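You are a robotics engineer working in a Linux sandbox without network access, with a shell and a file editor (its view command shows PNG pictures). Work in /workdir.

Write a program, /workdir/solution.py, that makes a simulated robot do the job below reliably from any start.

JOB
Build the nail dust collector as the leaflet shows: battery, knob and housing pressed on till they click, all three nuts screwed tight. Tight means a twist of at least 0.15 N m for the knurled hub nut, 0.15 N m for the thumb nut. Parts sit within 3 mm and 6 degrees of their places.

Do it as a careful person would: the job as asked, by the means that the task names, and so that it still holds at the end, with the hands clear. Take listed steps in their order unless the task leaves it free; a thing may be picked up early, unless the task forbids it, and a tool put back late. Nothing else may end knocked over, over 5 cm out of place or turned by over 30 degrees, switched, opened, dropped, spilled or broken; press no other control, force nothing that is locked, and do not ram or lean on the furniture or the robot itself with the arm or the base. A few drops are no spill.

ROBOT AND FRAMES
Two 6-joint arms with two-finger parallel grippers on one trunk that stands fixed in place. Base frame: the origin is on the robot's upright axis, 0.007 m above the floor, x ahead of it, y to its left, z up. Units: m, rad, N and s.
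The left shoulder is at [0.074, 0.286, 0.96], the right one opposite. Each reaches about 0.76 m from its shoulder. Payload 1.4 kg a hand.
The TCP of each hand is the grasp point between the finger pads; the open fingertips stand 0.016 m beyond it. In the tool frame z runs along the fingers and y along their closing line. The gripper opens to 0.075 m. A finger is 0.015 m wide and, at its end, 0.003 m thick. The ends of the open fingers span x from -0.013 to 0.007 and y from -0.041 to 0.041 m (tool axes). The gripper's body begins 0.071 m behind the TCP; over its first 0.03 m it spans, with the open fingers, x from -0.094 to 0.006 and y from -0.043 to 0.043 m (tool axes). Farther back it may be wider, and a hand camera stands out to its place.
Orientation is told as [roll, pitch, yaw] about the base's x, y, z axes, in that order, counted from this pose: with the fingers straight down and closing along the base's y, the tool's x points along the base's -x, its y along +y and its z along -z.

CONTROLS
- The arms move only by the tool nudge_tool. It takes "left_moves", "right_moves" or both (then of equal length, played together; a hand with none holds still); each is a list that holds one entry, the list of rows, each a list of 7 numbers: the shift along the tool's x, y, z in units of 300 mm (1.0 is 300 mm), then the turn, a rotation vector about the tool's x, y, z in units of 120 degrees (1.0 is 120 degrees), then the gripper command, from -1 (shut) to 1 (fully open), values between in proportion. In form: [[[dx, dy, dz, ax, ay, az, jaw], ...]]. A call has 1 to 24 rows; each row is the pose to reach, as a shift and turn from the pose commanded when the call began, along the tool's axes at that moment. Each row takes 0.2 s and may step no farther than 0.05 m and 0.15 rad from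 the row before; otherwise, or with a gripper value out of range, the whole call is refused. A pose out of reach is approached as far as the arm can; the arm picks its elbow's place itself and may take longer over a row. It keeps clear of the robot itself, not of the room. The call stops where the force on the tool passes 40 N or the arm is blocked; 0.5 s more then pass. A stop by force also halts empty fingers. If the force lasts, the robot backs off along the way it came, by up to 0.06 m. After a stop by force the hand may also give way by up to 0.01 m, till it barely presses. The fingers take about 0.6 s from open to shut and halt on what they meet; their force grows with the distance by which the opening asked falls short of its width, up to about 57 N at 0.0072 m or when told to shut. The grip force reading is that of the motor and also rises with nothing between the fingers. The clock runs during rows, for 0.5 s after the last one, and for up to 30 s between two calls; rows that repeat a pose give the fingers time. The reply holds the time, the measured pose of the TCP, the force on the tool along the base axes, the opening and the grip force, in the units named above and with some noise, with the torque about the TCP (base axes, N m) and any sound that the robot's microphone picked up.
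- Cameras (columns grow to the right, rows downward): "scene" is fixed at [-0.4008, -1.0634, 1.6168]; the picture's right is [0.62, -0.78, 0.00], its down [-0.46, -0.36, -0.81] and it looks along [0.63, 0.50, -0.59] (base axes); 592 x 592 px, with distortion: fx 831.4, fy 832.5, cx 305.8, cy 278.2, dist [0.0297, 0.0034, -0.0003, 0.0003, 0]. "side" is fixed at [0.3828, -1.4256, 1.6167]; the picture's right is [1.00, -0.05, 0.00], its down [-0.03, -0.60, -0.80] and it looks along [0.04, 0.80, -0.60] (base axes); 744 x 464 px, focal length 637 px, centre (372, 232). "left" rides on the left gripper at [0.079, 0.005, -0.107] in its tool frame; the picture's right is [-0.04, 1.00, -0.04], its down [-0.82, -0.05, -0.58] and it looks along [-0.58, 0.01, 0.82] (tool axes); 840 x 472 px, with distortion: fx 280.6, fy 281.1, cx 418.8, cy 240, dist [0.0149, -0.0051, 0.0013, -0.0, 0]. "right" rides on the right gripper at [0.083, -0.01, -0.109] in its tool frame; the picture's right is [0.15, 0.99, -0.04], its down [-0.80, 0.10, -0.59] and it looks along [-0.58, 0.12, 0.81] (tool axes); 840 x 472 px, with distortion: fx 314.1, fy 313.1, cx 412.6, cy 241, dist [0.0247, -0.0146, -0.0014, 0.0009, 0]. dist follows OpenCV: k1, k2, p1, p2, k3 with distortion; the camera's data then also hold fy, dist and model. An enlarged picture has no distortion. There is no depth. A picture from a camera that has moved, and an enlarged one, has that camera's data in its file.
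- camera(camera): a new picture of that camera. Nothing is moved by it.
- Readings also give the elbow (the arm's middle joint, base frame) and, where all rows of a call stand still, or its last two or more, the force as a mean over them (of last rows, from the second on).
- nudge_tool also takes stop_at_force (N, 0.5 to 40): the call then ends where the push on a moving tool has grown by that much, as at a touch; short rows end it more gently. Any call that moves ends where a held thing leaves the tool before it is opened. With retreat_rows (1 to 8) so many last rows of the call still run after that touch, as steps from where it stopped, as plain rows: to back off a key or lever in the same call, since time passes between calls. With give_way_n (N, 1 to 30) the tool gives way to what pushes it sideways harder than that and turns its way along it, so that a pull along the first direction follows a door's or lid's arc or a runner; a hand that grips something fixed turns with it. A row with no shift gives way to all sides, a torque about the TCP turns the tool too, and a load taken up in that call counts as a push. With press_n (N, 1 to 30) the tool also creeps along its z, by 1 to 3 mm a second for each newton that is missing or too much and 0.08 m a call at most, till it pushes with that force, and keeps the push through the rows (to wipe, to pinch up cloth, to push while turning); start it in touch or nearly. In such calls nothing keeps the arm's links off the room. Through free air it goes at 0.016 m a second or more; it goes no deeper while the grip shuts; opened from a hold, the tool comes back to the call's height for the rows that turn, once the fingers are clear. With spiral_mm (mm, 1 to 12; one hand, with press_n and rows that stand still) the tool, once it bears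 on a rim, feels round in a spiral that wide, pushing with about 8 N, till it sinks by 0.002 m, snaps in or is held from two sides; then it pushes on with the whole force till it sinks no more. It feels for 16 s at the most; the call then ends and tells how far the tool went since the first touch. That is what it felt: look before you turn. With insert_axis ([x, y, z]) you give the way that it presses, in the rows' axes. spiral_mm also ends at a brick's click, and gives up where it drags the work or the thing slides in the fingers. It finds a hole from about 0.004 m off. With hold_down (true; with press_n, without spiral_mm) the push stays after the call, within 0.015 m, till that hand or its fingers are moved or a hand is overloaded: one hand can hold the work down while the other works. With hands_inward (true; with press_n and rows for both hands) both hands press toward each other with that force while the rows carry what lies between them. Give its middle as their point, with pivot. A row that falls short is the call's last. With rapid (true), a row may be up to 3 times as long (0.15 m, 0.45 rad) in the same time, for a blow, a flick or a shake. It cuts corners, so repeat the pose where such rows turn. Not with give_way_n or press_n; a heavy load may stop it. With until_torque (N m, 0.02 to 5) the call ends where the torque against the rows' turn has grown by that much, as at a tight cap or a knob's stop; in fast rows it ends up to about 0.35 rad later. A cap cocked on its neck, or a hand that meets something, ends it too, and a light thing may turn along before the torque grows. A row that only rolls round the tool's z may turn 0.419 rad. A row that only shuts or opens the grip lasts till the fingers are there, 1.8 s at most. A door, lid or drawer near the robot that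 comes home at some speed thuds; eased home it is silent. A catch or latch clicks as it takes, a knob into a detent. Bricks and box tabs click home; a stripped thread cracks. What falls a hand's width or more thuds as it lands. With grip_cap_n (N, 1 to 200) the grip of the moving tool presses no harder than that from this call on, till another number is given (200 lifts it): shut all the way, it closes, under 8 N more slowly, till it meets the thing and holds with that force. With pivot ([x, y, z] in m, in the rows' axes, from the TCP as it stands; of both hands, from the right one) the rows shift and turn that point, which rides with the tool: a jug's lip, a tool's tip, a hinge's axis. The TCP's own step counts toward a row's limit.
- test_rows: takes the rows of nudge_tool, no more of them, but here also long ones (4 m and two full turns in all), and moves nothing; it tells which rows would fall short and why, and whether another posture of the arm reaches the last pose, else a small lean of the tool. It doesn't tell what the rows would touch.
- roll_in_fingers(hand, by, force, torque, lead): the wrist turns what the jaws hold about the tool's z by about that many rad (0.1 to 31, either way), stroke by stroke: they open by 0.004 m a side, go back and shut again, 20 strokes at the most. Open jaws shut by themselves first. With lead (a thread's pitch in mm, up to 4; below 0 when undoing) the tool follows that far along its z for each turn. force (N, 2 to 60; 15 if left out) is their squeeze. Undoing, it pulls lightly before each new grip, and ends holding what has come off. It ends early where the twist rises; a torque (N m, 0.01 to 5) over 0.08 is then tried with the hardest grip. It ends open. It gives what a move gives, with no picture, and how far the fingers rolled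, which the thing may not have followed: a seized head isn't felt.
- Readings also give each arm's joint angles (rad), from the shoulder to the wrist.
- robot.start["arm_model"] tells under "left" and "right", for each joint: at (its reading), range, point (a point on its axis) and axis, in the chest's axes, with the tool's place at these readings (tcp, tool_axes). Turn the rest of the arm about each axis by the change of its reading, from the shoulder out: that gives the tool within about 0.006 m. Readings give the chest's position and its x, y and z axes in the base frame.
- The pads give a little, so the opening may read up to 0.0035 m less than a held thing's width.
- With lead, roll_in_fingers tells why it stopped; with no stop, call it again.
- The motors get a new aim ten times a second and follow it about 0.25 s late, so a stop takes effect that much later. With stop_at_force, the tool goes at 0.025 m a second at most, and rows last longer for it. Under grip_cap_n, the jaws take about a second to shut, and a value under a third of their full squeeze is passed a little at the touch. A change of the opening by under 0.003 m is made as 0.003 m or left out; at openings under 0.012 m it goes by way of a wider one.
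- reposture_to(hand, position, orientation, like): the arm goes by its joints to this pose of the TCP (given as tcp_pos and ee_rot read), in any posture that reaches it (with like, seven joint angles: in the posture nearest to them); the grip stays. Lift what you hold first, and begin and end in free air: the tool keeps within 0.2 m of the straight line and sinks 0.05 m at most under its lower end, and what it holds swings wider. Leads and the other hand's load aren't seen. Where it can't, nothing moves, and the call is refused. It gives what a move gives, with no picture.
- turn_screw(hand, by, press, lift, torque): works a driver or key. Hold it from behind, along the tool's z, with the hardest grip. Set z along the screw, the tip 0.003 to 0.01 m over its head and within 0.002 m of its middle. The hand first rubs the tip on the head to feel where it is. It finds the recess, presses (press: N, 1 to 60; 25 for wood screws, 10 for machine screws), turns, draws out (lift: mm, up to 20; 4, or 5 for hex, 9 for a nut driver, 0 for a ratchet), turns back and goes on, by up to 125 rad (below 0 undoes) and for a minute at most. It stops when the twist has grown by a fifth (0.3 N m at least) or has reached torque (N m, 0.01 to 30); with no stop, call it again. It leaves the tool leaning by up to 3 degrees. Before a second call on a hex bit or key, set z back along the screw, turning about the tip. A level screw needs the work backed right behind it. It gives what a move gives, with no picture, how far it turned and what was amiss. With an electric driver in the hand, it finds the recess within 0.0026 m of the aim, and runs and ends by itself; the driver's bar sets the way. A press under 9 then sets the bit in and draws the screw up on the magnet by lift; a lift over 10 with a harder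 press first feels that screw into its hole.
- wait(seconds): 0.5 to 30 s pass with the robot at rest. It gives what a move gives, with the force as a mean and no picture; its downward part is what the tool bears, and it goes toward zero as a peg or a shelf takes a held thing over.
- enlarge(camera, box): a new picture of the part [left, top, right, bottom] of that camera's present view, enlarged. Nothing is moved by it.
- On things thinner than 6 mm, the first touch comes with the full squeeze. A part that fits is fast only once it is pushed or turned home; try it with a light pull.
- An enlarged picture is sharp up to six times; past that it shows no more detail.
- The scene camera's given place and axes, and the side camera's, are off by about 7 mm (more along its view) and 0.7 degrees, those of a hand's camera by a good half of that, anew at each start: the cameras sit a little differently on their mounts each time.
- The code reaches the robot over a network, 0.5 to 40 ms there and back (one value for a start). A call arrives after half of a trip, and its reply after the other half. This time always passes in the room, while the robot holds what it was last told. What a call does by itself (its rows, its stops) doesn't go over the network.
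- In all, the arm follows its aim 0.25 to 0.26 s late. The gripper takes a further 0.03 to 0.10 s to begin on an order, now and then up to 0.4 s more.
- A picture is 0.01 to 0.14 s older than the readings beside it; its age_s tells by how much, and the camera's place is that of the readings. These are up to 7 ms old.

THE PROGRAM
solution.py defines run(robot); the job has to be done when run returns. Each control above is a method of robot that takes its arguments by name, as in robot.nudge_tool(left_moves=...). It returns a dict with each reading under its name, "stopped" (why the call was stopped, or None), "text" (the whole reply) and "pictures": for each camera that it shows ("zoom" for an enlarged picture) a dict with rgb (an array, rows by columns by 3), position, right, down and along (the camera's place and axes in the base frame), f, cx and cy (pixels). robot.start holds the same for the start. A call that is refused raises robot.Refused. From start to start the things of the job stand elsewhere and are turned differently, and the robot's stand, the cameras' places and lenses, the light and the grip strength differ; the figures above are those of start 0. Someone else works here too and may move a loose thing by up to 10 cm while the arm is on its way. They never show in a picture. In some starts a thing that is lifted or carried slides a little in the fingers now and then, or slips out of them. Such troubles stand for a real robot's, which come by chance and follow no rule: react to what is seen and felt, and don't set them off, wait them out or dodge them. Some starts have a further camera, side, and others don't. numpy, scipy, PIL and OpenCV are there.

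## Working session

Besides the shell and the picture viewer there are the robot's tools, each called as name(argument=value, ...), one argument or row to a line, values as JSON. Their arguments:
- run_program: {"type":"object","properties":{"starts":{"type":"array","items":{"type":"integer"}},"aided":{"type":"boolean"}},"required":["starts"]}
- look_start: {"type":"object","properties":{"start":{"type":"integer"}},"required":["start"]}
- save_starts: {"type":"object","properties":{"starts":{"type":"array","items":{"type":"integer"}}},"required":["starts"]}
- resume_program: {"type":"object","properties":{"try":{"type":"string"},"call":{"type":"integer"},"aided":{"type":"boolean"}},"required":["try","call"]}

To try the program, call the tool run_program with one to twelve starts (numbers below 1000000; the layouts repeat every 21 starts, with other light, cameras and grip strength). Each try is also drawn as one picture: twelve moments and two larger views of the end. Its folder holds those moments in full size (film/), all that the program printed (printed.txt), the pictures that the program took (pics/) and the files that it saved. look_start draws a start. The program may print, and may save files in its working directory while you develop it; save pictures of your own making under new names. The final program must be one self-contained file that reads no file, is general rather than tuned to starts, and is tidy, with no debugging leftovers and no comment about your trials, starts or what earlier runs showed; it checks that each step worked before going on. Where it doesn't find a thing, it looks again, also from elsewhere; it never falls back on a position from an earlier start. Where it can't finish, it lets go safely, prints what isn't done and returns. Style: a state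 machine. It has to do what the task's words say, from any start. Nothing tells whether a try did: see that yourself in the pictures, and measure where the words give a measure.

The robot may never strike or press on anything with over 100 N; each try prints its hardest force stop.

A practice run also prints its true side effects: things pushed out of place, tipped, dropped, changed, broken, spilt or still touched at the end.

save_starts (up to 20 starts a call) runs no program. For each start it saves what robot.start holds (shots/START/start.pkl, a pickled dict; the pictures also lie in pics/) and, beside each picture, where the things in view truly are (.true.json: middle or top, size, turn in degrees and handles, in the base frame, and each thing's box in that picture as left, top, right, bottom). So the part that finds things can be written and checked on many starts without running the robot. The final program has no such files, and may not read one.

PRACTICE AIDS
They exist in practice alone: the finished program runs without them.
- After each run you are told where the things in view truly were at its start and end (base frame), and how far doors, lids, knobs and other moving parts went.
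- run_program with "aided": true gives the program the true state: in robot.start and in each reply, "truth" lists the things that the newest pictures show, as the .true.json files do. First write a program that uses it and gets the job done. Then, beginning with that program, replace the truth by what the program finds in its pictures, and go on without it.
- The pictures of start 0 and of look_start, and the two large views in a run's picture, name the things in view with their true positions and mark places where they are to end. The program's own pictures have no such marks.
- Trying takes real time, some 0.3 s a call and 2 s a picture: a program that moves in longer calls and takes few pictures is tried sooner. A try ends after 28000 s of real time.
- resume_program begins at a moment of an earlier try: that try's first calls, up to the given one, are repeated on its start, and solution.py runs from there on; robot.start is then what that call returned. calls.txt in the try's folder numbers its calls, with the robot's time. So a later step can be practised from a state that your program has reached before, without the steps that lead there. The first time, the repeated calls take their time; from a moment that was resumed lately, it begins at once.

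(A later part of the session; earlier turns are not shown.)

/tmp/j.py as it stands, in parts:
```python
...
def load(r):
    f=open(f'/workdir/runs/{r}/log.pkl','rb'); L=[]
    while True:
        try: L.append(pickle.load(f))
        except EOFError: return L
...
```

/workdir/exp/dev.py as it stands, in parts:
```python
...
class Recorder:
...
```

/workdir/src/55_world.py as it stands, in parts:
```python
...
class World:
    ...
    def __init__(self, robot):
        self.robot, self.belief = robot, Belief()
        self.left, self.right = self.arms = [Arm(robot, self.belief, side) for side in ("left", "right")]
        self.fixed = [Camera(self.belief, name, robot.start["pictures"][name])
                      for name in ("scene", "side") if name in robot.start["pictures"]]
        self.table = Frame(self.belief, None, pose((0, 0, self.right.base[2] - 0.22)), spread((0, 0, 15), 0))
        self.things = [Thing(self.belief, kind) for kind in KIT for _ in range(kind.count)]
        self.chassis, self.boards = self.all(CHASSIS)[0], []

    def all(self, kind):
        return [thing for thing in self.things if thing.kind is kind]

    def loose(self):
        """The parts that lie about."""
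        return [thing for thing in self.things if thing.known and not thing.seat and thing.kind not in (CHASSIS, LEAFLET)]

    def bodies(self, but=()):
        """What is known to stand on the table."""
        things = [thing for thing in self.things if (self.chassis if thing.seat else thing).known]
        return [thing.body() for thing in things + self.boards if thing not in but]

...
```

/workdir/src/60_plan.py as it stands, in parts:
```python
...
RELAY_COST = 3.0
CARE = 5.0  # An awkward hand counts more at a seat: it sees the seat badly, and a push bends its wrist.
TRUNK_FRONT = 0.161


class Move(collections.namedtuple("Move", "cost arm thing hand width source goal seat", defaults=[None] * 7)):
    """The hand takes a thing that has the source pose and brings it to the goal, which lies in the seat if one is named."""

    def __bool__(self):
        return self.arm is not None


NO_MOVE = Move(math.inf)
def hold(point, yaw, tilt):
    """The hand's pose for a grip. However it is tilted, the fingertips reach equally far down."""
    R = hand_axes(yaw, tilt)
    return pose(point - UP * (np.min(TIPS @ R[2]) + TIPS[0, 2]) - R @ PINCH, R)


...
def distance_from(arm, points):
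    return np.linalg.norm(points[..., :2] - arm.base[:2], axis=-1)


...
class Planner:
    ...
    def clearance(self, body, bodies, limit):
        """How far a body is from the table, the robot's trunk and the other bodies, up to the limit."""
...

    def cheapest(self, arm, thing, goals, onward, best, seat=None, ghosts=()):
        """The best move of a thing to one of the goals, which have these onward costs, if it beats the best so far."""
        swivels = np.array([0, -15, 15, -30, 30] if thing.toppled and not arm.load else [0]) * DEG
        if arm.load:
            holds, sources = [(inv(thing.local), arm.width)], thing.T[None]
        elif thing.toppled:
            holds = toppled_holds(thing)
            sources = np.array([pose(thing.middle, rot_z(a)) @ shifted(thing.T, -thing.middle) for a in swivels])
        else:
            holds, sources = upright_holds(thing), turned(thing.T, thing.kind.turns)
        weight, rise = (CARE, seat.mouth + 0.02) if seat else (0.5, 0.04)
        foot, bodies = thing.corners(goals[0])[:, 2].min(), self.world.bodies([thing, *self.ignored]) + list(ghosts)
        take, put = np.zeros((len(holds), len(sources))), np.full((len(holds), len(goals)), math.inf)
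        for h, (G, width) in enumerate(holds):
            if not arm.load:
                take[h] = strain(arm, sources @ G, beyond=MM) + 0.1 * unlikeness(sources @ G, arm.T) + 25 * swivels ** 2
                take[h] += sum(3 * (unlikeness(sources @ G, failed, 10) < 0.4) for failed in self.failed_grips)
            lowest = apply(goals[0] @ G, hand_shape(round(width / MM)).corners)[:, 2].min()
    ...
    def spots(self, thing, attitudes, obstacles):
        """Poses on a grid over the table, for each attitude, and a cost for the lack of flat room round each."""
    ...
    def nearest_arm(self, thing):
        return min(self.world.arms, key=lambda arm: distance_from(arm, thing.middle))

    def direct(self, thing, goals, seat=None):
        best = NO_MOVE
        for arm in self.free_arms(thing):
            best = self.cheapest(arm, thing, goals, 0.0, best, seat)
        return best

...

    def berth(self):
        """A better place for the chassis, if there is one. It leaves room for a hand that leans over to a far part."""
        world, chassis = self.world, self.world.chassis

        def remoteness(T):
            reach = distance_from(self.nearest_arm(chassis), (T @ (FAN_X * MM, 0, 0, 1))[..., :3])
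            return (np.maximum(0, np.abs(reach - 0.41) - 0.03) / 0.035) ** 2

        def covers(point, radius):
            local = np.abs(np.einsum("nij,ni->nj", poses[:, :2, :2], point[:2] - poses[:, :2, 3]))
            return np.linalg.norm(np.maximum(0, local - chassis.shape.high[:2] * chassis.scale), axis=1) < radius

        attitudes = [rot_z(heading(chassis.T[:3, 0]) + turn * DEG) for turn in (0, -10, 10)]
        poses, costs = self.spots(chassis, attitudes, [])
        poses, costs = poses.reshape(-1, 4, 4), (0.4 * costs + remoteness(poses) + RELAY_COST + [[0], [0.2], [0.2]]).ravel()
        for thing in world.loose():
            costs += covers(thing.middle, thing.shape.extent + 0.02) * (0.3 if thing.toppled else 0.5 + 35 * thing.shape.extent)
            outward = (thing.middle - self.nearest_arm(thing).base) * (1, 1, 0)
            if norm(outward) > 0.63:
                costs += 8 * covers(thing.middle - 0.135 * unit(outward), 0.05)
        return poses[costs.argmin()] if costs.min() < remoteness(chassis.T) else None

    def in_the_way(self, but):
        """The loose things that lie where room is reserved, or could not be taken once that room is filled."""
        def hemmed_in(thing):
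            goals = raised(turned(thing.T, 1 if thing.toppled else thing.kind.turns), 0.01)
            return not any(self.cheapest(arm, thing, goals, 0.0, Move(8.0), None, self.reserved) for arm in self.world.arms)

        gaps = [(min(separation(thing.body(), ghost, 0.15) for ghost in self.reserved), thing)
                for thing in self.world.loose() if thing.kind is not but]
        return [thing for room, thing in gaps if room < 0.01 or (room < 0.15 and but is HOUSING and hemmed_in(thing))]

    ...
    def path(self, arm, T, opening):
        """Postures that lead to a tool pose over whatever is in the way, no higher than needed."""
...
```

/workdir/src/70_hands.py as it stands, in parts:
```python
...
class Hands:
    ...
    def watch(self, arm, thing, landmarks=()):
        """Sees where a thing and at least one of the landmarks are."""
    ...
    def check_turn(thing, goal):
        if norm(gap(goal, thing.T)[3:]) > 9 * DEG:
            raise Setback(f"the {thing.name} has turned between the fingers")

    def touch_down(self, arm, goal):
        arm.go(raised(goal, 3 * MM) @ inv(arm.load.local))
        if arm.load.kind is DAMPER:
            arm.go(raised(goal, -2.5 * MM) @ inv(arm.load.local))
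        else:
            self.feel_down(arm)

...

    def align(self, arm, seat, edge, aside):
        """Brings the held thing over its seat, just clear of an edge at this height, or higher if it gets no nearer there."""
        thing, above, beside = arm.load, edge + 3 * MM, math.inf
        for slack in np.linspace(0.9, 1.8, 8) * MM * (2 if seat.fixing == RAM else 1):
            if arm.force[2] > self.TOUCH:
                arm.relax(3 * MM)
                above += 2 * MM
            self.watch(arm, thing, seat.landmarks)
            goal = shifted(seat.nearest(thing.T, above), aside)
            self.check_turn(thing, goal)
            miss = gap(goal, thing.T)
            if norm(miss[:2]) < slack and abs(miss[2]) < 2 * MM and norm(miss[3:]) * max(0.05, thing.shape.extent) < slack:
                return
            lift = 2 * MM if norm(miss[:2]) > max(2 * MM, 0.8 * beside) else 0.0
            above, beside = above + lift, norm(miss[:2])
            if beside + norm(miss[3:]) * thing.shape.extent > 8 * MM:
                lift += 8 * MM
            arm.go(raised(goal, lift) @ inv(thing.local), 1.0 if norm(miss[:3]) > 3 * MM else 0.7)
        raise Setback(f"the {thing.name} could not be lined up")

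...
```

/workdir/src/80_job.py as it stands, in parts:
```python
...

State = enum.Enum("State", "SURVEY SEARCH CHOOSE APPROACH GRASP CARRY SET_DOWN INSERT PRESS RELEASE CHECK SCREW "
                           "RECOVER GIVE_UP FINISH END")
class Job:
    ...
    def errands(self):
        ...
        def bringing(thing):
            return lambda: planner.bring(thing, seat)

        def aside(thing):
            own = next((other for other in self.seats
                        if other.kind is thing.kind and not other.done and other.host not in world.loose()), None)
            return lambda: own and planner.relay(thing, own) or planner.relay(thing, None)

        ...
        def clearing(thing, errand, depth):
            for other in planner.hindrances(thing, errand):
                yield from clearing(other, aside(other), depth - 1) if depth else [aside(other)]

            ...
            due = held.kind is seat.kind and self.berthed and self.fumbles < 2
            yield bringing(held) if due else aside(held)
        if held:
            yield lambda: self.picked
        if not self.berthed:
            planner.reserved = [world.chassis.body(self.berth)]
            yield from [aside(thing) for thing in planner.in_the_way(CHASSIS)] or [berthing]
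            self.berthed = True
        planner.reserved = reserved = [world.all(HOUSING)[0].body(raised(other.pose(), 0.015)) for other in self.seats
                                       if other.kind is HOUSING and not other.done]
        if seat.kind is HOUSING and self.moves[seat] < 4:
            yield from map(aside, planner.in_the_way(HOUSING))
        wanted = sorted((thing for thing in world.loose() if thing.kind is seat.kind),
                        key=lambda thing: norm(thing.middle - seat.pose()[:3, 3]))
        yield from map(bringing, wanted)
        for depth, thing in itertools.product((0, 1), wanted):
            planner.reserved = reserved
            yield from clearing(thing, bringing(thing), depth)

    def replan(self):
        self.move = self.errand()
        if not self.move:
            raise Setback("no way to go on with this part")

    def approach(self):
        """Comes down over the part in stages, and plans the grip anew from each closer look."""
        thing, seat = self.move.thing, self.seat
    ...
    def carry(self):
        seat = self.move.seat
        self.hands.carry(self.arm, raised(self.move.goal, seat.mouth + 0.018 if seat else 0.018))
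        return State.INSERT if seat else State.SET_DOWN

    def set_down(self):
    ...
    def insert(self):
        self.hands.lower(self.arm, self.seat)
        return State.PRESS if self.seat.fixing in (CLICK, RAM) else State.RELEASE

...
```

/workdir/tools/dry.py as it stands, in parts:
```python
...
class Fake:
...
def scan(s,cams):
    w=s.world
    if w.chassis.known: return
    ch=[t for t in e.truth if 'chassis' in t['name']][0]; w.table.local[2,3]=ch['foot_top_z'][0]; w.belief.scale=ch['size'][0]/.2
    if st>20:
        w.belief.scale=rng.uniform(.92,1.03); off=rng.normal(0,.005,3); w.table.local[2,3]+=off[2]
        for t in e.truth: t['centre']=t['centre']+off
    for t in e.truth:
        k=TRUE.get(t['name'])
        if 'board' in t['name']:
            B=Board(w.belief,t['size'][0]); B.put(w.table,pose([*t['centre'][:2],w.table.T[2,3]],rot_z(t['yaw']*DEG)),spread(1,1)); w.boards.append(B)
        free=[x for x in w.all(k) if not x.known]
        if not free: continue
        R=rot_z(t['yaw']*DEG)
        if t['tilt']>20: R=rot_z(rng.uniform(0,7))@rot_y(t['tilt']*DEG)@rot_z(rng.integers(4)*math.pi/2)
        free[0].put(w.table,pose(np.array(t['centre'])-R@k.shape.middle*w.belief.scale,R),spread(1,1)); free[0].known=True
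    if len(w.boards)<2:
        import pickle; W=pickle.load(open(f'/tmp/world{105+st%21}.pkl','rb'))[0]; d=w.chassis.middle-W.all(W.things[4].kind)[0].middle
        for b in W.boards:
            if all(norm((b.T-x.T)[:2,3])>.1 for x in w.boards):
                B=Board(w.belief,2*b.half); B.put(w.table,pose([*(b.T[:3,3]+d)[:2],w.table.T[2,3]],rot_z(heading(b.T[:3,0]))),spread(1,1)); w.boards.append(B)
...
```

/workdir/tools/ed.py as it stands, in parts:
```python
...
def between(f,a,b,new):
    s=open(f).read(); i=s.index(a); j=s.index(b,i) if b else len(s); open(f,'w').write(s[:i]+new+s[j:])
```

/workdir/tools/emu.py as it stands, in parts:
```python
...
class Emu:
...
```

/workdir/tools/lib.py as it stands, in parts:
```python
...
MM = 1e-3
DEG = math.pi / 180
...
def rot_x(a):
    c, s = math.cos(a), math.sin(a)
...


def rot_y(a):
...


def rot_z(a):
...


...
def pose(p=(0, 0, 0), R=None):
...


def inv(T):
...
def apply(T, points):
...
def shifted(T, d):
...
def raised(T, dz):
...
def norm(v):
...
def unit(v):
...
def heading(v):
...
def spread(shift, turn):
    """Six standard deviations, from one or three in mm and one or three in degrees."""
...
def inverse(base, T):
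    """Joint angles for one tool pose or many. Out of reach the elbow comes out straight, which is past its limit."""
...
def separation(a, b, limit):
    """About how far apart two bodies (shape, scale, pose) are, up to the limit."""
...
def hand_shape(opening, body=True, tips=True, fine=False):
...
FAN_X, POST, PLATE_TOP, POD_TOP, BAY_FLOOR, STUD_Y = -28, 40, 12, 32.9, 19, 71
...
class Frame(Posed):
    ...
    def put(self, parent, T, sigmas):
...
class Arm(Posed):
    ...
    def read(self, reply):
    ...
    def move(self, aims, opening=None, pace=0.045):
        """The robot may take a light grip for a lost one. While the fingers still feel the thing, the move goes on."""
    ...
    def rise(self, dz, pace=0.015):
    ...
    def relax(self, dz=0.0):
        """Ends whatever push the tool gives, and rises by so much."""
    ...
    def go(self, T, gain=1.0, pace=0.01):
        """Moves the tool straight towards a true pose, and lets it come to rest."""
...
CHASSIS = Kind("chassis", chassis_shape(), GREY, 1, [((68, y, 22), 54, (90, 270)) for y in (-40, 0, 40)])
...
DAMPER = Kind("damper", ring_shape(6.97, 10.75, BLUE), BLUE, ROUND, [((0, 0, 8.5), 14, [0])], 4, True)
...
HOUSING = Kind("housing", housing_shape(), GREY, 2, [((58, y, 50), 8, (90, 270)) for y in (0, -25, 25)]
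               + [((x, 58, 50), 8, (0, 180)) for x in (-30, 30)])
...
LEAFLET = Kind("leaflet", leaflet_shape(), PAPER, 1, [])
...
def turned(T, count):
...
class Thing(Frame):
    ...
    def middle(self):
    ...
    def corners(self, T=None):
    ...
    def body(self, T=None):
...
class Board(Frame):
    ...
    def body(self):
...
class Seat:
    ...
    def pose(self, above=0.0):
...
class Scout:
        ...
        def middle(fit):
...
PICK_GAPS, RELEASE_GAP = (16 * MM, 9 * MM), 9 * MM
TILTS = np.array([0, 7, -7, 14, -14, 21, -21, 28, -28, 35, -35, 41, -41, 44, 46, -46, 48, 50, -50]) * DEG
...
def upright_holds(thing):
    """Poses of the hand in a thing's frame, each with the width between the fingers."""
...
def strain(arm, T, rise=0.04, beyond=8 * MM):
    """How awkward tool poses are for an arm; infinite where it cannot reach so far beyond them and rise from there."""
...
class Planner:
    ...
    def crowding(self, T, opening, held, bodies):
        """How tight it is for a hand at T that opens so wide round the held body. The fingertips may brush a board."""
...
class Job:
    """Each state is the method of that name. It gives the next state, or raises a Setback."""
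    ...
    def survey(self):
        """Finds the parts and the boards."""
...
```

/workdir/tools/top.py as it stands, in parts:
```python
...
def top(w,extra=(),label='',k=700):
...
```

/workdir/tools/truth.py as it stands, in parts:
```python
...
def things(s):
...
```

View /tmp/m.png

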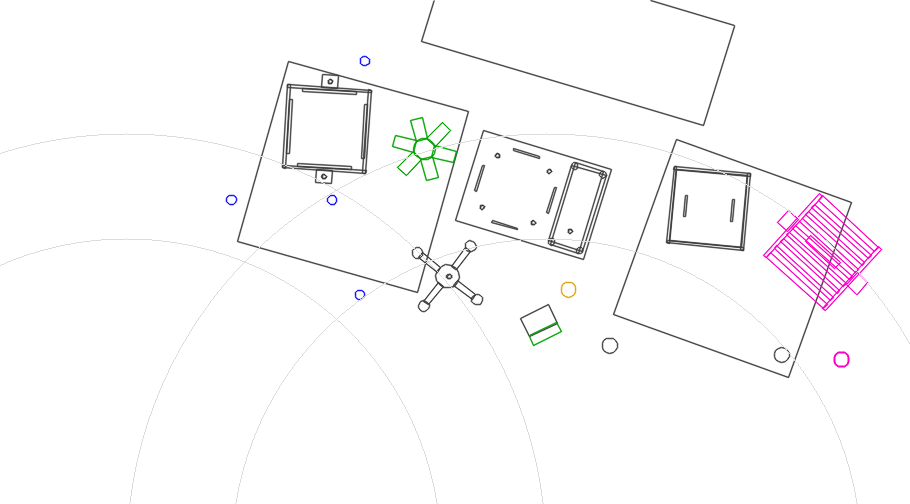

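```bash
cd /workdir && export OMP_NUM_THREADS=1 && python - <<'E'
import sys; sys.path.insert(0,'tools'); from ed import *
f='src/60_plan.py'
sub(f,'''TRUNK_FRONT = 0.161
''','''TRUNK_FRONT = 0.161
FAIR_REACH, UTMOST_REACH = 0.66, 0.69
''')
sub(f,'''"cost arm thing hand width source goal seat", defaults=[None] * 7)):
    """The hand takes a thing that has the source pose and brings it to the goal, which lies in the seat if one is named."""
''','''"cost arm thing hand width source goal seat catch", defaults=[None] * 8)):
    """The hand takes a thing that has the source pose and brings it to the goal, which lies in the seat if one is named.
    With a catch (another thing and a shift), it serves as a rake from there."""
''')
sub(f,'''    def berth(self):
''','''    def sweep(self, thing):
        """Poses in which the housing, put over a far thing and leaning on its far edge, draws that thing into reach."""
        world, arm, housing = self.world, self.nearest_arm(thing), self.world.housing
        fixed, foot = world.bodies([*world.loose(), *self.ignored]), thing.corners()[:, 2].min()
        for turn in sorted(np.arange(-69, 70, 3) * DEG, key=abs):
            R, side = rot_z(heading(arm.base - thing.middle) + turn), math.copysign(1, turn)
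            shifts = np.arange(0, 0.24, 0.02)[:, None] * R[:, 0]
            near = distance_from(arm, thing.middle + shifts) < FAIR_REACH
            shifts = shifts[:near.argmax() + 2]
            T = pose(thing.middle, R @ rot_x(-side * 11 * DEG) @ rot_y(-3 * DEG)) @ pose((0.03, -side * 0.033, 0))
            T = raised(T, foot + 3 * MM - housing.corners(T)[:, 2].min())
            if near.any() and all(self.clearance(mover.body(shifted(start, shift)), fixed, 2 * MM) > MM for shift in shifts
                                  for mover, start in ((housing, T), (thing, raised(thing.T, 3 * MM)))):
                return [shifted(T, shift) for shift in shifts]
        return []

    def rake(self, thing):
        poses = self.sweep(thing)
        return poses and self.direct(self.world.housing, turned(poses[0], 4))._replace(catch=(thing, (poses[-1] - poses[0])[:3, 3]))

    def berth(self):
''')
between(f,'''        """A better place for the chassis''','''    def in_the_way''','''        """A better place for the chassis, if there is one. It leaves room to rake a far part in and to lean over to it."""
        world, chassis = self.world, self.world.chassis

        def covers(point, radius):
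            local = np.abs(np.einsum("nij,ni->nj", poses[:, :2, :2], point[:2] - poses[:, :2, 3]))
            return np.linalg.norm(np.maximum(0, local - chassis.shape.high[:2] * chassis.scale), axis=1) < radius

        attitudes = [rot_z(heading(chassis.T[:3, 0]) + turn * DEG) for turn in (0, -10, 10)]
        poses, costs = self.spots(chassis, attitudes, [])
        poses = np.vstack([chassis.T[None], *poses])
        reach = distance_from(self.nearest_arm(chassis), poses @ (FAN_X * MM, 0, 0, 1))
        costs = np.append(0, 0.4 * costs + RELAY_COST + [[0], [0.2], [0.2]]) + (np.maximum(0, np.abs(reach - 0.41) - 0.03) / 0.035) ** 2
        for thing in world.loose():
            arm, place = self.nearest_arm(thing), thing.middle
            costs[1:] += covers(place, thing.shape.extent + 0.02)[1:] * (0.3 if thing.toppled else 0.5 + 35 * thing.shape.extent)
            self.ignored = [chassis]
            sweep = self.sweep(thing) if thing.kind.small and distance_from(arm, place) > UTMOST_REACH else []
            self.ignored, first = [], 0 if sweep else 1
            if sweep:
                place = place + (sweep[-2] - sweep[0])[:3, 3]
                costs += 12 * covers(sweep[-1][:3, 3], 0.085)
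            if distance_from(arm, place) > 0.63:
                costs[first:] += 8 * covers(place - 0.135 * unit((place - arm.base) * (1, 1, 0)), 0.05)[first:]
        return poses[costs.argmin()] if costs.argmin() else None

''')
sub('src/55_world.py','self.chassis, self.boards = self.all(CHASSIS)[0], []','self.chassis, self.housing, self.boards = self.all(CHASSIS)[0], self.all(HOUSING)[0], []')
sub('src/70_hands.py','''    def align(self, arm, seat, edge, aside):
''','''    def drag(self, arm, thing, shift):
        """Draws the held thing over the table with another thing inside it, and lifts it off."""
        arm.relax()
        start = arm.T
        for share in np.linspace(0, 1, 8)[1:]:
            start = raised(start, 1.5 * MM * (arm.force[2] > self.TOUCH))
            arm.go(shifted(start, share * shift), pace=0.006)
        arm.go(shifted(arm.T, -0.01 * unit(shift)))
        arm.rise(0.04)
        thing.put(self.world.table, shifted(thing.T, shift - 0.02 * unit(shift)), spread((10, 10, 1), 1))

    def align(self, arm, seat, edge, aside):
''')
f='src/80_job.py'
sub(f,'CARRY SET_DOWN INSERT','CARRY RAKE SET_DOWN INSERT')
sub(f,'world.all(HOUSING)[0].body','world.housing.body')
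sub(f,'''            yield from clearing(thing, bringing(thing), depth)
''','''            yield from clearing(thing, bringing(thing), depth)
        for thing in wanted:
            if thing.kind.small and world.housing in world.loose() and distance_from(planner.nearest_arm(thing), thing.middle) > FAIR_REACH:
                planner.reserved = reserved + [world.housing.body(T) for T in planner.sweep(thing)]
                yield from map(aside, planner.in_the_way(HOUSING))
                yield raking(thing)
                yield from clearing(world.housing, raking(thing), 0)
                yield aside(world.housing)
''')
sub(f,'''        def aside(thing):
''','''        def raking(thing):
            return lambda: planner.rake(thing)

        def aside(thing):
''')
sub(f,'''        return State.INSERT if seat else State.SET_DOWN
''','''        return State.INSERT if seat else State.RAKE if self.move.catch else State.SET_DOWN

    def rake(self):
        self.hands.watch(self.arm, self.arm.load)
        self.hands.check_turn(self.arm.load, self.move.goal)
        self.hands.touch_down(self.arm, self.move.goal)
        self.hands.drag(self.arm, *self.move.catch)
        return State.CHOOSE
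''')
E
./dr 0 0; grep -E "STATE (carry|rake)|SETB" /tmp/dry/0/my.txt | cut -c1-150
```

```text
 1 Not done: damper put in place; motor put in place; impeller put in place; hub nut screwed tight; housing put in place; grille used crosswise to press the housing 
 1 0 moves 30 sim 606 cpu 177 r 0.505->0.430 hits 1 (32, -0.0) motoR nutR chasR battR dampR dampL impeR housL housL housL housL housL housL housL housL housL housL h
[12 p0 25s] STATE carry knob motor right cost 6.1 [ 400. -570.] r 0.41 tilt 7 w 33
[27 p0 45s] STATE carry knob hub nut right cost 3.5 [ 430. -465.] r 0.37 tilt 7 w 21
[42 p0 62s] STATE carry knob chassis right cost 0.0 [ 490. -315.] r 0.51 tilt 7 w 52
[57 p0 80s] STATE carry knob knob right cost 0.3 seat r 0.51 tilt 7 w 21
[77 p0 108s] STATE carry battery battery right cost 6.6 [488.2 -93.1] r 0.32 tilt 28 w 44
[93 p0 132s] STATE carry battery battery right cost 0.1 seat r 0.48 tilt 7 w 33
[116 p0 166s] STATE carry damper damper right cost 0.3 seat r 0.45 tilt 7 w 12
[132 p0 190s] STATE carry damper damper right cost 4.6 [490. -30.] r 0.58 tilt 35 w 12
[145 p0 209s] STATE carry damper damper right cost 0.6 seat r 0.51 tilt 14 w 12
[162 p0 237s] STATE carry damper damper left cost 3.9 [475. -60.] r 0.52 tilt 21 w 12
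[176 p0 262s] STATE carry damper damper right cost 0.3 seat r 0.48 tilt 7 w 12
[191 p0 282s] STATE carry damper impeller right cost 8.9 [490. -90.] r 0.60 tilt 28 w 31
[207 p0 306s] STATE carry damper housing left cost 9.4 [565.  30.] r 0.67 tilt 41 w 8
[222 p0 324s] STATE carry damper housing left cost 8.6 [565.  30.] r 0.57 tilt 21 w 8
[237 p0 340s] STATE carry damper housing left cost 8.6 [565.  30.] r 0.57 tilt 21 w 8
[252 p0 357s] STATE carry damper housing left cost 8.6 [565.  30.] r 0.57 tilt 21 w 8
[267 p0 374s] STATE carry damper housing left cost 8.6 [565.  30.] r 0.57 tilt 21 w 8
[282 p0 391s] STATE carry damper housing left cost 8.6 [565.  30.] r 0.57 tilt 21 w 8
[297 p0 408s] STATE carry damper housing left cost 8.6 [565.  30.] r 0.57 tilt 21 w 8
[312 p0 424s] STATE carry damper housing left cost 8.6 [565.  30.] r 0.57 tilt 21 w 8
[327 p0 441s] STATE carry damper housing left cost 8.6 [565.  30.] r 0.57 tilt 21 w 8
[342 p0 458s] STATE carry damper housing left cost 8.6 [565.  30.] r 0.57 tilt 21 w 8
[357 p0 475s] STATE carry damper housing left cost 8.6 [565.  30.] r 0.57 tilt 21 w 8
[372 p0 491s] STATE carry damper housing left cost 8.6 [565.  30.] r 0.57 tilt 21 w 8
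[387 p0 508s] STATE carry damper housing left cost 8.6 [565.  30.] r 0.57 tilt 21 w 8
[402 p0 525s] STATE carry damper housing left cost 8.6 [565.  30.] r 0.57 tilt 21 w 8
[417 p0 542s] STATE carry damper housing left cost 8.6 [565.  30.] r 0.57 tilt 21 w 8
[432 p0 558s] STATE carry damper housing left cost 8.6 [565.  30.] r 0.57 tilt 21 w 8
[447 p0 575s] STATE carry damper housing left cost 8.6 [565.  30.] r 0.57 tilt 21 w 8
[462 p0 592s] STATE carry damper housing left cost 8.6 [565.  30.] r 0.57 tilt 21 w 8
```

```bash
cd /workdir && export OMP_NUM_THREADS=1 && cat > /tmp/d0.py <<'E'
import sys; sys.argv=['x']
src=open('/workdir/tools/dry.py').read()
exec(src)
np.set_printoptions(precision=3,suppress=True)
st=0; rng=np.random.default_rng(0); os.chdir('/tmp/dry/0')
e=Emu(105); F=Fake(e); lib.JOB=J=Job(lib.Recorder(F)); F.T={a.side:a.reading for a in J.world.arms}; F.cmd=dict(F.T)
J.survey(); w=J.world; P=J.planner; b=P.berth(); w.chassis.local=inv(w.table.T)@raised(b,-.003)
d=max(w.all(DAMPER),key=lambda t:t.middle[0]); S=P.sweep(d); print(len(S),S[0],S[-1][:3,3])
P.ignored=[t for t in w.loose() if t is not w.housing]; arm=w.right; H=w.housing
goals=turned(S[0],4); bodies=w.bodies([H,*P.ignored]); foot=H.corners(goals[0])[:,2].min()
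for i,(G,wd) in enumerate(upright_holds(H)):
    s=strain(arm,goals@G); 
    if s.min()<99:
        g=s.argmin(); print(H.kind.grips[i//len(TILTS)],round(TILTS[i%len(TILTS)]/DEG),s,strain(arm,turned(H.T,2)@G,beyond=MM),P.crowding(goals[g]@G,wd+RELEASE_GAP,H.body(goals[g]),bodies))
cv2.imwrite('/tmp/m.png',top(w,[H.body(S[0]),H.body(S[-1])]))
E
python /tmp/d0.py
```

```text
8 [[-0.423  0.885  0.194  0.714]
 [-0.905 -0.424 -0.035 -0.068]
 [ 0.051 -0.191  0.98   0.751]
 [ 0.     0.     0.     1.   ]] [ 0.654 -0.194  0.751]
```

View /tmp/m.png

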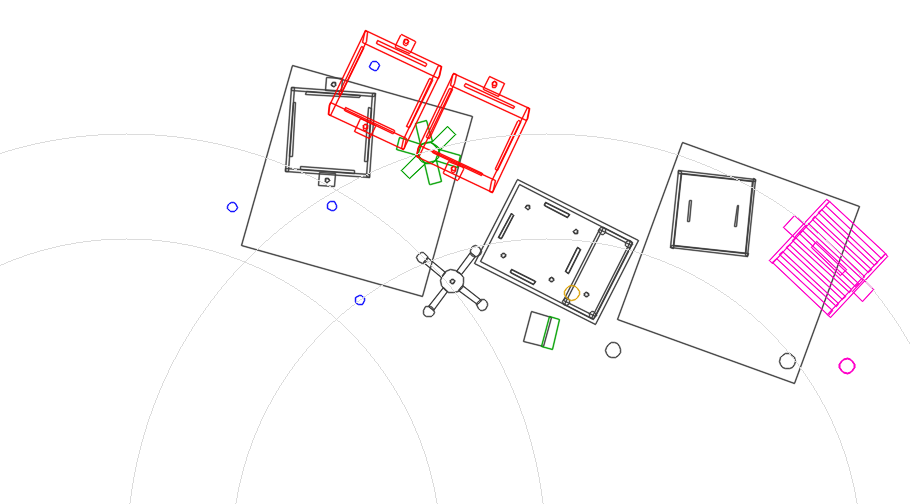

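```bash
cd /workdir && export OMP_NUM_THREADS=1 && python - <<'E'
import sys; sys.path.insert(0,'tools'); from ed import *
f='src/60_plan.py'
between(f,'    def sweep(self, thing):','    def berth(self):','''    def sweep(self, thing):
        """Poses in which the housing, put over a far thing and dipping its far edge, draws that thing into reach."""
        world, arm, housing = self.world, self.nearest_arm(thing), self.world.housing
        boards, fixed = [board.body() for board in world.boards], world.bodies([*world.loose(), *world.boards, *self.ignored])
        for skew, turn in itertools.product(np.array([30, 25, 20, 15, 10]) * DEG, sorted(np.arange(-69, 70, 3) * DEG, key=abs)):
            R, side = rot_z(heading(arm.base - thing.middle) + turn), math.copysign(1, turn)
            shifts = np.arange(0, 0.24, 0.02)[:, None] * R[:, 0]
            near = distance_from(arm, thing.middle + shifts) < FAIR_REACH
            shifts = shifts[:near.argmax() + 2]
            T = pose(thing.middle, R @ rot_x(-side * 10 * DEG) @ rot_y(-skew / 4) @ rot_z(side * skew)) @ pose((0.036, -side * 0.036, 0))
            T = raised(T, thing.corners()[:, 2].min() + 3 * MM - housing.corners(T)[:, 2].min())
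            needs = (thing, raised(thing.T, 5 * MM), boards + fixed, 2 * MM), (housing, T, boards, 0.5 * MM), (housing, T, fixed, 9 * MM)
            if near.any() and all(separation(mover.body(shifted(start, shift)), body, room) >= room
                                  for mover, start, bodies, room in needs for shift in shifts for body in bodies):
                return [shifted(T, shift) for shift in shifts]
        return []

    def rake(self, thing):
        """A move that takes the housing by a lug and puts it over a far thing."""
        housing, poses = self.world.housing, self.sweep(thing)
        if not poses:
            return NO_MOVE
        holds = [(hold(np.array([0, -73 * k, 68]) * MM * housing.scale, k * 90 * DEG, tilt), 24 * MM * housing.scale)
                 for k in (-1, 1) for tilt in TILTS]
        move = self.cheapest(self.nearest_arm(thing), housing, turned(poses[0], 4), 0.0, NO_MOVE, holds=holds)
        return move._replace(catch=(thing, (poses[-1] - poses[0])[:3, 3]))

''')
sub(f,'best, seat=None, ghosts=()):','best, seat=None, ghosts=(), holds=None):')
sub(f,'holds, sources = upright_holds(thing), turned','holds, sources = holds or upright_holds(thing), turned')
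sub('src/80_job.py','''                yield aside(world.housing)
''','')
sub('src/80_job.py','''        self.hands.watch(self.arm, self.arm.load)
        self.hands.check_turn(self.arm.load, self.move.goal)
        self.hands.touch_down(self.arm, self.move.goal)
        self.hands.drag(self.arm, *self.move.catch)
''','''        self.hands.watch(self.arm, self.arm.load)
        self.hands.check_turn(self.arm.load, self.move.goal)
        self.hands.drag(self.arm, self.move.goal, *self.move.catch)
''')
between('src/70_hands.py','    def drag(','    def align(','''    def drag(self, arm, goal, thing, shift):
        """Lowers what is held over a thing, draws both over the table and lifts it off again."""
        start = raised(goal, -2.5 * MM) @ inv(arm.load.local)
        for share in (0, *np.linspace(0, 1, 8)):
            start = raised(start, 1.5 * MM * (arm.force[2] > self.TOUCH))
            arm.go(shifted(start, share * shift), pace=0.006)
        arm.go(shifted(arm.T, -8 * MM * unit(shift)))
        arm.rise(0.04)
        thing.put(self.world.table, shifted(thing.T, shift - 0.015 * unit(shift)), spread((10, 10, 1), 1))
        self.watch(arm, arm.load)

''')
E
./dr 0 0; grep -E "STATE (carry|rake)|SETB" /tmp/dry/0/my.txt | cut -c1-150 | tail -n +10
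```

```text
 9 CHOOSE: no damper is in sight and in reach
 1 Not done: damper put in place; motor put in place; impeller put in place; hub nut screwed tight; housing put in place; grille used crosswise to press the housing 
 1 0 moves 7 sim 225 cpu 115 r 0.505->0.505 hits 0  battR dampL
[134 p0 205s] SETBACK choose no damper is in sight and in reach
[138 p0 208s] SETBACK choose no damper is in sight and in reach
[142 p0 210s] SETBACK choose no damper is in sight and in reach
[146 p0 213s] SETBACK choose no damper is in sight and in reach
[150 p0 216s] SETBACK choose no damper is in sight and in reach
[154 p0 218s] SETBACK choose no damper is in sight and in reach
[158 p0 221s] SETBACK choose no damper is in sight and in reach
```

```bash
cd /workdir && export OMP_NUM_THREADS=1 && cat > /tmp/d0.py <<'E'
import sys; sys.argv=['x']
exec(open('/workdir/tools/dry.py').read())
np.set_printoptions(precision=3,suppress=True)
st=0; rng=np.random.default_rng(0); os.chdir('/tmp/dry/0')
e=Emu(105); F=Fake(e); lib.JOB=J=Job(lib.Recorder(F)); F.T={a.side:a.reading for a in J.world.arms}; F.cmd=dict(F.T)
J.survey(); w=world=J.world; P=J.planner; print('leaflet',w.all(LEAFLET)[0].known)
thing=max(w.all(DAMPER),key=lambda t:t.middle[0]); arm=w.right; housing=w.housing
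boards, fixed = [board.body() for board in world.boards], world.bodies([*world.loose(), *world.boards, w.chassis])
for skew in np.array([30,20,10,0])*DEG:
  for turn in np.array([45,48,51,54])*DEG:
    R, side = rot_z(heading(arm.base - thing.middle) + turn), math.copysign(1, turn)
    shifts = np.arange(0, 0.24, 0.02)[:, None] * R[:, 0]
    near = distance_from(arm, thing.middle + shifts) < FAIR_REACH
    shifts = shifts[:near.argmax() + 2]
    T = pose(thing.middle, R @ rot_x(-side * 10 * DEG) @ rot_y(-skew / 4) @ rot_z(side * skew)) @ pose((0.036, -side * 0.036, 0))
    T = raised(T, thing.corners()[:, 2].min() + 3 * MM - housing.corners(T)[:, 2].min())
    needs = (thing, raised(thing.T, 5 * MM), boards + fixed, 2 * MM), (housing, T, boards, 0.5 * MM), (housing, T, fixed, 9 * MM)
    print(round(skew/DEG),round(turn/DEG),len(shifts),[round(1e3*min([separation(m.body(shifted(s,sh)),b,.05) for sh in shifts for b in B],default=1),1) for m,s,B,r in needs])
E
python /tmp/d0.py
```

```text
leaflet False
30 45 8 [np.float64(1.1), np.float64(1.0), 1000.0]
30 48 9 [np.float64(6.0), np.float64(2.0), 1000.0]
30 51 9 [np.float64(14.3), np.float64(3.8), 1000.0]
30 54 10 [np.float64(22.7), np.float64(5.0), 1000.0]
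20 45 8 [np.float64(1.1), np.float64(1.2), 1000.0]
20 48 9 [np.float64(6.0), np.float64(2.2), 1000.0]
20 51 9 [np.float64(14.3), np.float64(3.4), 1000.0]
20 54 10 [np.float64(22.7), np.float64(4.7), 1000.0]
10 45 8 [np.float64(1.1), np.float64(1.5), 1000.0]
10 48 9 [np.float64(6.0), np.float64(2.5), 1000.0]
10 51 9 [np.float64(14.3), np.float64(3.6), 1000.0]
10 54 10 [np.float64(22.7), np.float64(4.6), 1000.0]
0 45 8 [np.float64(1.1), np.float64(1.1), 1000.0]
0 48 9 [np.float64(6.0), np.float64(2.2), 1000.0]
0 51 9 [np.float64(14.3), np.float64(3.6), 1000.0]
0 54 10 [np.float64(22.7), np.float64(5.1), 1000.0]
```

```bash
cd /workdir && export OMP_NUM_THREADS=1 && python - <<'E'
import sys; sys.path.insert(0,'tools'); from ed import *
sub('src/60_plan.py','covers(sweep[-1][:3, 3], 0.085)','covers(sweep[-1][:3, 3], 0.11)')
sub('tools/dry.py','''    if len(w.boards)<2:
''','''    L=w.all(LEAFLET)[0]
    if not L.known:
        import pickle; W=pickle.load(open(f'/tmp/world{105+st%21}.pkl','rb'))[0]; X=[t for t in W.things if t.name=='leaflet'][0]
        if X.known: L.put(w.table,shifted(X.T,w.chassis.middle-W.all(W.things[4].kind)[0].middle),spread(1,1)); L.known=True
    if len(w.boards)<2:
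''')
E
cat src/*.py > tools/lib.py; python /tmp/d0.py | sed 's/np.float64//g'; ./dr 0 0; grep -E "STATE (carry|rake)|SETB" /tmp/dry/0/my.txt | cut -c1-150 | tail -n +10 | head -20
```

```text
leaflet True
30 45 8 [(1.1), (1.0), (-0.9)]
30 48 9 [(6.0), (2.0), (-1.3)]
30 51 9 [(14.3), (3.8), (-1.4)]
30 54 10 [(22.7), (5.0), (-1.4)]
20 45 8 [(1.1), (1.2), (5.4)]
20 48 9 [(6.0), (2.2), (1.4)]
20 51 9 [(14.3), (3.4), (-0.7)]
20 54 10 [(22.7), (4.7), (-0.2)]
10 45 8 [(1.1), (1.5), (18.8)]
10 48 9 [(6.0), (2.5), (16.2)]
10 51 9 [(14.3), (3.6), (11.5)]
10 54 10 [(22.7), (4.6), (6.5)]
0 45 8 [(1.1), (1.1), (25.4)]
0 48 9 [(6.0), (2.2), (23.8)]
0 51 9 [(14.3), (3.6), (22.8)]
0 54 10 [(22.7), (5.1), (20.2)]
 9 CHOOSE: no damper is in sight and in reach
 1 Not done: damper put in place; motor put in place; impeller put in place; hub nut screwed tight; housing put in place; grille used crosswise to press the housing 
 1 0 moves 7 sim 225 cpu 118 r 0.505->0.505 hits 0  battR dampL
[134 p0 205s] SETBACK choose no damper is in sight and in reach
[138 p0 208s] SETBACK choose no damper is in sight and in reach
[142 p0 210s] SETBACK choose no damper is in sight and in reach
[146 p0 213s] SETBACK choose no damper is in sight and in reach
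[150 p0 216s] SETBACK choose no damper is in sight and in reach
[154 p0 218s] SETBACK choose no damper is in sight and in reach
[158 p0 221s] SETBACK choose no damper is in sight and in reach
```

```bash
cd /workdir && export OMP_NUM_THREADS=1 && cat > /tmp/d0.py <<'E'
import sys; sys.argv=['x']
exec(open('/workdir/tools/dry.py').read())
np.set_printoptions(precision=3,suppress=True)
st=0; rng=np.random.default_rng(0); os.chdir('/tmp/dry/0')
e=Emu(105); F=Fake(e); lib.JOB=J=Job(lib.Recorder(F)); F.T={a.side:a.reading for a in J.world.arms}; F.cmd=dict(F.T)
J.survey(); w=world=J.world; P=J.planner
d=max(w.all(DAMPER),key=lambda t:t.middle[0]); arm=w.right; H=w.housing
P.ignored=[w.chassis]; t0=time.time(); S=P.sweep(d); print(len(S),time.time()-t0); P.ignored=[]; b=P.berth(); print(b)
E
python /tmp/d0.py; grep -n "def sweep" -A 17 src/60_plan.py | tail -7
```

```text
9 0.12511944770812988
[[-0.454  0.891  0.     0.445]
 [-0.891 -0.454  0.    -0.555]
 [ 0.     0.     1.     0.744]
 [ 0.     0.     0.     1.   ]]
254-            needs = (thing, raised(thing.T, 5 * MM), boards + fixed, 2 * MM), (housing, T, boards, 0.5 * MM), (housing, T, fixed, 9 * MM)
255-            if near.any() and all(separation(mover.body(shifted(start, shift)), body, room) >= room
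256-                                  for mover, start, bodies, room in needs for shift in shifts for body in bodies):
257-                return [shifted(T, shift) for shift in shifts]
258-        return []
259-
260-    def rake(self, thing):
```

```bash
cd /workdir && export OMP_NUM_THREADS=1 && python - <<'E'
import sys; sys.path.insert(0,'tools'); from ed import *
sub('src/60_plan.py','costs += 12 * covers(sweep[-1][:3, 3], 0.11)','costs += 12 * np.any([covers(corner, 0.012) for corner in apply(sweep[-1], world.housing.shape.corners[::3])], 0)')
sub('src/60_plan.py','np.arange(0, 0.24, 0.02)','np.arange(0, 0.24, 0.012)')
sub('src/60_plan.py','= 0.66, 0.69','= 0.665, 0.69')
E
cat src/*.py > tools/lib.py; cat >> /tmp/d0.py <<'E'
P.ignored=[w.chassis]+[t for t in w.loose() if t is not H]; m=P.rake(d); print(m.cost)
X=[H.body(S[0]),H.body(S[-1])]+([w.chassis.body(b)] if b is not None else [])+([(hand_shape(24),1,m.goal@inv(m.source)@m.hand)] if m else [])
cv2.imwrite('/tmp/m.png',top(w,X))
E
python /tmp/d0.py
```

```text
12 0.14299535751342773
[[-0.292  0.956  0.     0.475]
 [-0.956 -0.292  0.    -0.315]
 [ 0.     0.     1.     0.736]
 [ 0.     0.     0.     1.   ]]
inf
```

View /tmp/m.png

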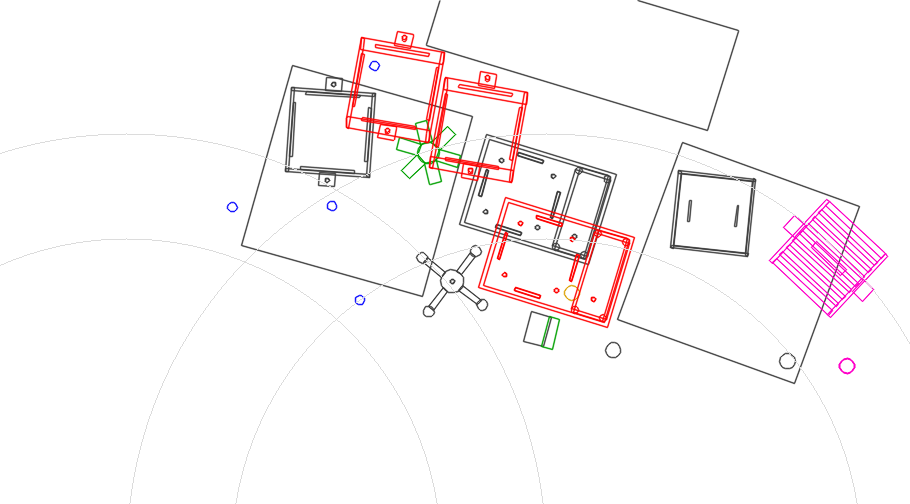

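```bash
cd /workdir && export OMP_NUM_THREADS=1 && cat >> /tmp/d0.py <<'E'
goals=turned(S[0],4); bodies=w.bodies([H,*P.ignored]); src=turned(H.T,2)
for y in (-73,-75):
 for tilt in (41,46,50,55,60,65,70):
    G=hold(np.array([0,y,68])*MM*H.scale,90*DEG,tilt*DEG); s=strain(arm,goals@G); t=strain(arm,src@G,beyond=MM); g=np.argmin([distance_from(arm,(x@G)[:3,3]) for x in goals]); k=t.argmin(); wd=.024*H.scale
    print(y,tilt,s.min().round(1),strain(arm,goals@G,beyond=0).min().round(1),t.min().round(1),P.crowding(goals[g]@G,wd+RELEASE_GAP,H.body(goals[g]),bodies),P.crowding(src[k]@G,wd+.016,H.body(src[k]),bodies),inverse(arm.base,goals[g]@G))
E
python /tmp/d0.py | tail -14
```

```text
-73 41 inf inf 2.2 0.021613796817136384 0.015448681500822261 [0.411 1.373 0.24  1.083 0.297 0.516]
-73 46 inf inf 2.5 0.00012593664210235782 0.006269294215083566 [0.425 1.38  0.24  0.999 0.347 0.504]
-73 50 inf inf 3.0 0.0 0.011842087554901449 [0.436 1.389 0.24  0.928 0.386 0.49 ]
-73 55 inf inf 3.7 0.0 0.0102136645268515 [0.45  1.223 0.613 0.642 0.434 0.469]
-73 60 3.2 3.0 4.5 0.0 0.001313216970126524 [0.464 1.113 0.88  0.403 0.482 0.442]
-73 65 3.6 3.6 5.4 0.008879350613139577 0.004707401639066131 [0.478 1.052 1.058 0.201 0.528 0.409]
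-73 70 4.4 4.4 6.4 0.00017798020710756832 0.00447530864460616 [0.491 1.016 1.195 0.01  0.571 0.37 ]
-75 41 inf inf 2.1 0.0 0.0 [0.413 1.371 0.24  1.085 0.298 0.518]
-75 46 inf inf 2.5 0.0 0.0 [0.427 1.379 0.24  1.001 0.348 0.505]
-75 50 inf inf 3.0 2.285163830792759e-05 0.0 [0.438 1.388 0.24  0.93  0.387 0.492]
-75 55 inf 4.8 3.7 0.013971149872718977 0.0 [0.452 1.208 0.641 0.63  0.436 0.471]
-75 60 3.2 3.0 4.5 0.0071438005581714115 0.0 [0.466 1.103 0.897 0.397 0.483 0.444]
-75 65 3.6 3.6 5.4 0.0 0.0 [0.48  1.044 1.072 0.196 0.529 0.411]
-75 70 4.4 4.4 6.4 0.0 0.0 [0.493 1.01  1.207 0.006 0.572 0.371]
```

```bash
cd /workdir && export OMP_NUM_THREADS=1 && python - <<'E'
import sys; sys.path.insert(0,'tools'); from ed import *
sub('src/60_plan.py','for k in (-1, 1) for tilt in TILTS]','for k in (-1, 1) for tilt in np.arange(10, 66, 5) * DEG]')
E
./dr 0 0; grep -E "STATE (carry|rake)|SETB" /tmp/dry/0/my.txt | cut -c1-150 | head -24; cd /workdir; (python tools/dry.py 21 42 63 84 > /tmp/a.txt 2>&1 & python tools/dry.py 105 126 147 168 > /tmp/b.txt 2>&1; wait); cat /tmp/a.txt /tmp/b.txt | uniq -c | cut -c1-170
```

```text
 1 0 moves 26 sim 686 cpu 29 r 0.505->0.415 hits 1 (48, -0.0) motoR battR nutR chasR dampR dampL impeR housR housR dampR grilR
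[12 p0 25s] STATE carry knob motor right cost 6.1 [ 400. -570.] r 0.41 tilt 7 w 33
[27 p0 46s] STATE carry knob battery right cost 7.6 [489.1 -93.5] r 0.32 tilt 28 w 44
[43 p0 69s] STATE carry knob hub nut right cost 3.7 [ 430. -465.] r 0.37 tilt 7 w 21
[58 p0 86s] STATE carry knob chassis right cost 0.0 [ 475. -315.] r 0.51 tilt 7 w 52
[73 p0 104s] STATE carry knob knob right cost 0.3 seat r 0.51 tilt 7 w 21
[93 p0 131s] STATE carry battery battery right cost 0.1 seat r 0.48 tilt 7 w 33
[116 p0 165s] STATE carry damper damper right cost 0.3 seat r 0.45 tilt 7 w 12
[132 p0 189s] STATE carry damper damper right cost 4.2 [475. -75.] r 0.58 tilt 35 w 12
[145 p0 209s] STATE carry damper damper right cost 0.3 seat r 0.47 tilt 7 w 12
[162 p0 236s] STATE carry damper damper left cost 4.0 [475. -60.] r 0.52 tilt 21 w 12
[176 p0 262s] STATE carry damper damper right cost 0.4 seat r 0.48 tilt 7 w 12
[191 p0 282s] STATE carry damper impeller right cost 8.2 [ 490. -105.] r 0.60 tilt 28 w 31
[206 p0 299s] STATE carry damper housing right cost 1.6 [714.8 -84.1] r 0.68 tilt 60 w 23
[207 p0 301s] STATE rake damper
[218 p0 318s] STATE carry damper housing right cost 18.0 [520.  30.] r 0.62 tilt 49 w 23
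[234 p0 342s] STATE carry damper damper right cost 8.4 [ 580. -420.] r 0.66 tilt 44 w 12
[247 p0 364s] STATE carry damper damper right cost 0.8 seat r 0.53 tilt 14 w 12
[262 p0 384s] STATE carry motor motor right cost 0.0 seat r 0.43 tilt 7 w 33
[277 p0 406s] STATE carry impeller impeller right cost 0.0 seat r 0.47 tilt 7 w 31
[294 p0 429s] STATE carry hub nut hub nut right cost 0.0 seat r 0.41 tilt 7 w 21
[326 p0 482s] STATE carry housing housing right cost 0.0 seat r 0.57 tilt 7 w 8
[340 p0 503s] STATE carry grille grille right cost 3.6 seat r 0.58 tilt 28 w 58
[351 p0 519s] STATE carry filter grille right cost 6.5 [535. -45.] r 0.42 tilt 28 w 58
[366 p0 539s] STATE carry filter filter right cost 0.6 seat r 0.54 tilt 14 w 3
Still running in the background as job /tmp/bash_jobs.1000/dd8e683d48dd (pid 12819).
```

```bash
cat /tmp/a.txt /tmp/b.txt | grep -v "is built" | uniq -c | cut -c6-150; for s in 21 42 63 84 105 126 147 168; do echo $s $(grep -m1 -o "scale [0-9.]*" /tmp/dry/$s/my.txt); done
```

```text
 9 CHOOSE: no damper is in sight and in reach
 1 Not done: damper put in place; motor put in place; impeller put in place; hub nut screwed tight; housing put in place; grille used crosswise t
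 1 21 moves 7 sim 225 cpu 138 r 0.513->0.513 hits 0  battR dampL
 9 CHOOSE: no damper is in sight and in reach
 1 Not done: damper put in place; motor put in place; impeller put in place; hub nut screwed tight; housing put in place; grille used crosswise t
 1 42 moves 8 sim 250 cpu 143 r 0.500->0.500 hits 0  nutR battR dampL
 9 CHOOSE: no damper is in sight and in reach
 1 Not done: damper put in place; motor put in place; impeller put in place; hub nut screwed tight; housing put in place; grille used crosswise t
 1 63 moves 7 sim 229 cpu 135 r 0.517->0.517 hits 0  battR dampL
 9 CHOOSE: no damper is in sight and in reach
 1 Not done: damper put in place; motor put in place; impeller put in place; hub nut screwed tight; housing put in place; grille used crosswise t
 1 84 moves 7 sim 225 cpu 134 r 0.503->0.503 hits 0  battR dampL
 9 CHOOSE: no damper is in sight and in reach
 1 Not done: damper put in place; motor put in place; impeller put in place; hub nut screwed tight; housing put in place; grille used crosswise t
 1 105 moves 7 sim 227 cpu 138 r 0.512->0.512 hits 0  battR dampL
 1 126 moves 26 sim 686 cpu 29 r 0.506->0.415 hits 1 (47, -0.5) motoR battR nutR chasR dampL dampL impeR housR housR dampR grilR
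 9 CHOOSE: no damper is in sight and in reach
 1 Not done: damper put in place; motor put in place; impeller put in place; hub nut screwed tight; housing put in place; grille used crosswise t
 1 147 moves 9 sim 261 cpu 135 r 0.509->0.509 hits 0  filtR nutR battR dampR
 9 CHOOSE: no damper is in sight and in reach
 1 Not done: damper put in place; motor put in place; impeller put in place; hub nut screwed tight; housing put in place; grille used crosswise t
 1 168 moves 12 sim 324 cpu 126 r 0.508->0.415 hits 1 (48, -0.2) motoR battR nutR chasR dampL housR impeR
21 scale 1.006
42 scale 1.005
63 scale 0.982
84 scale 1.001
105 scale 0.990
126 scale 0.921
147 scale 1.029
168 scale 0.950
```

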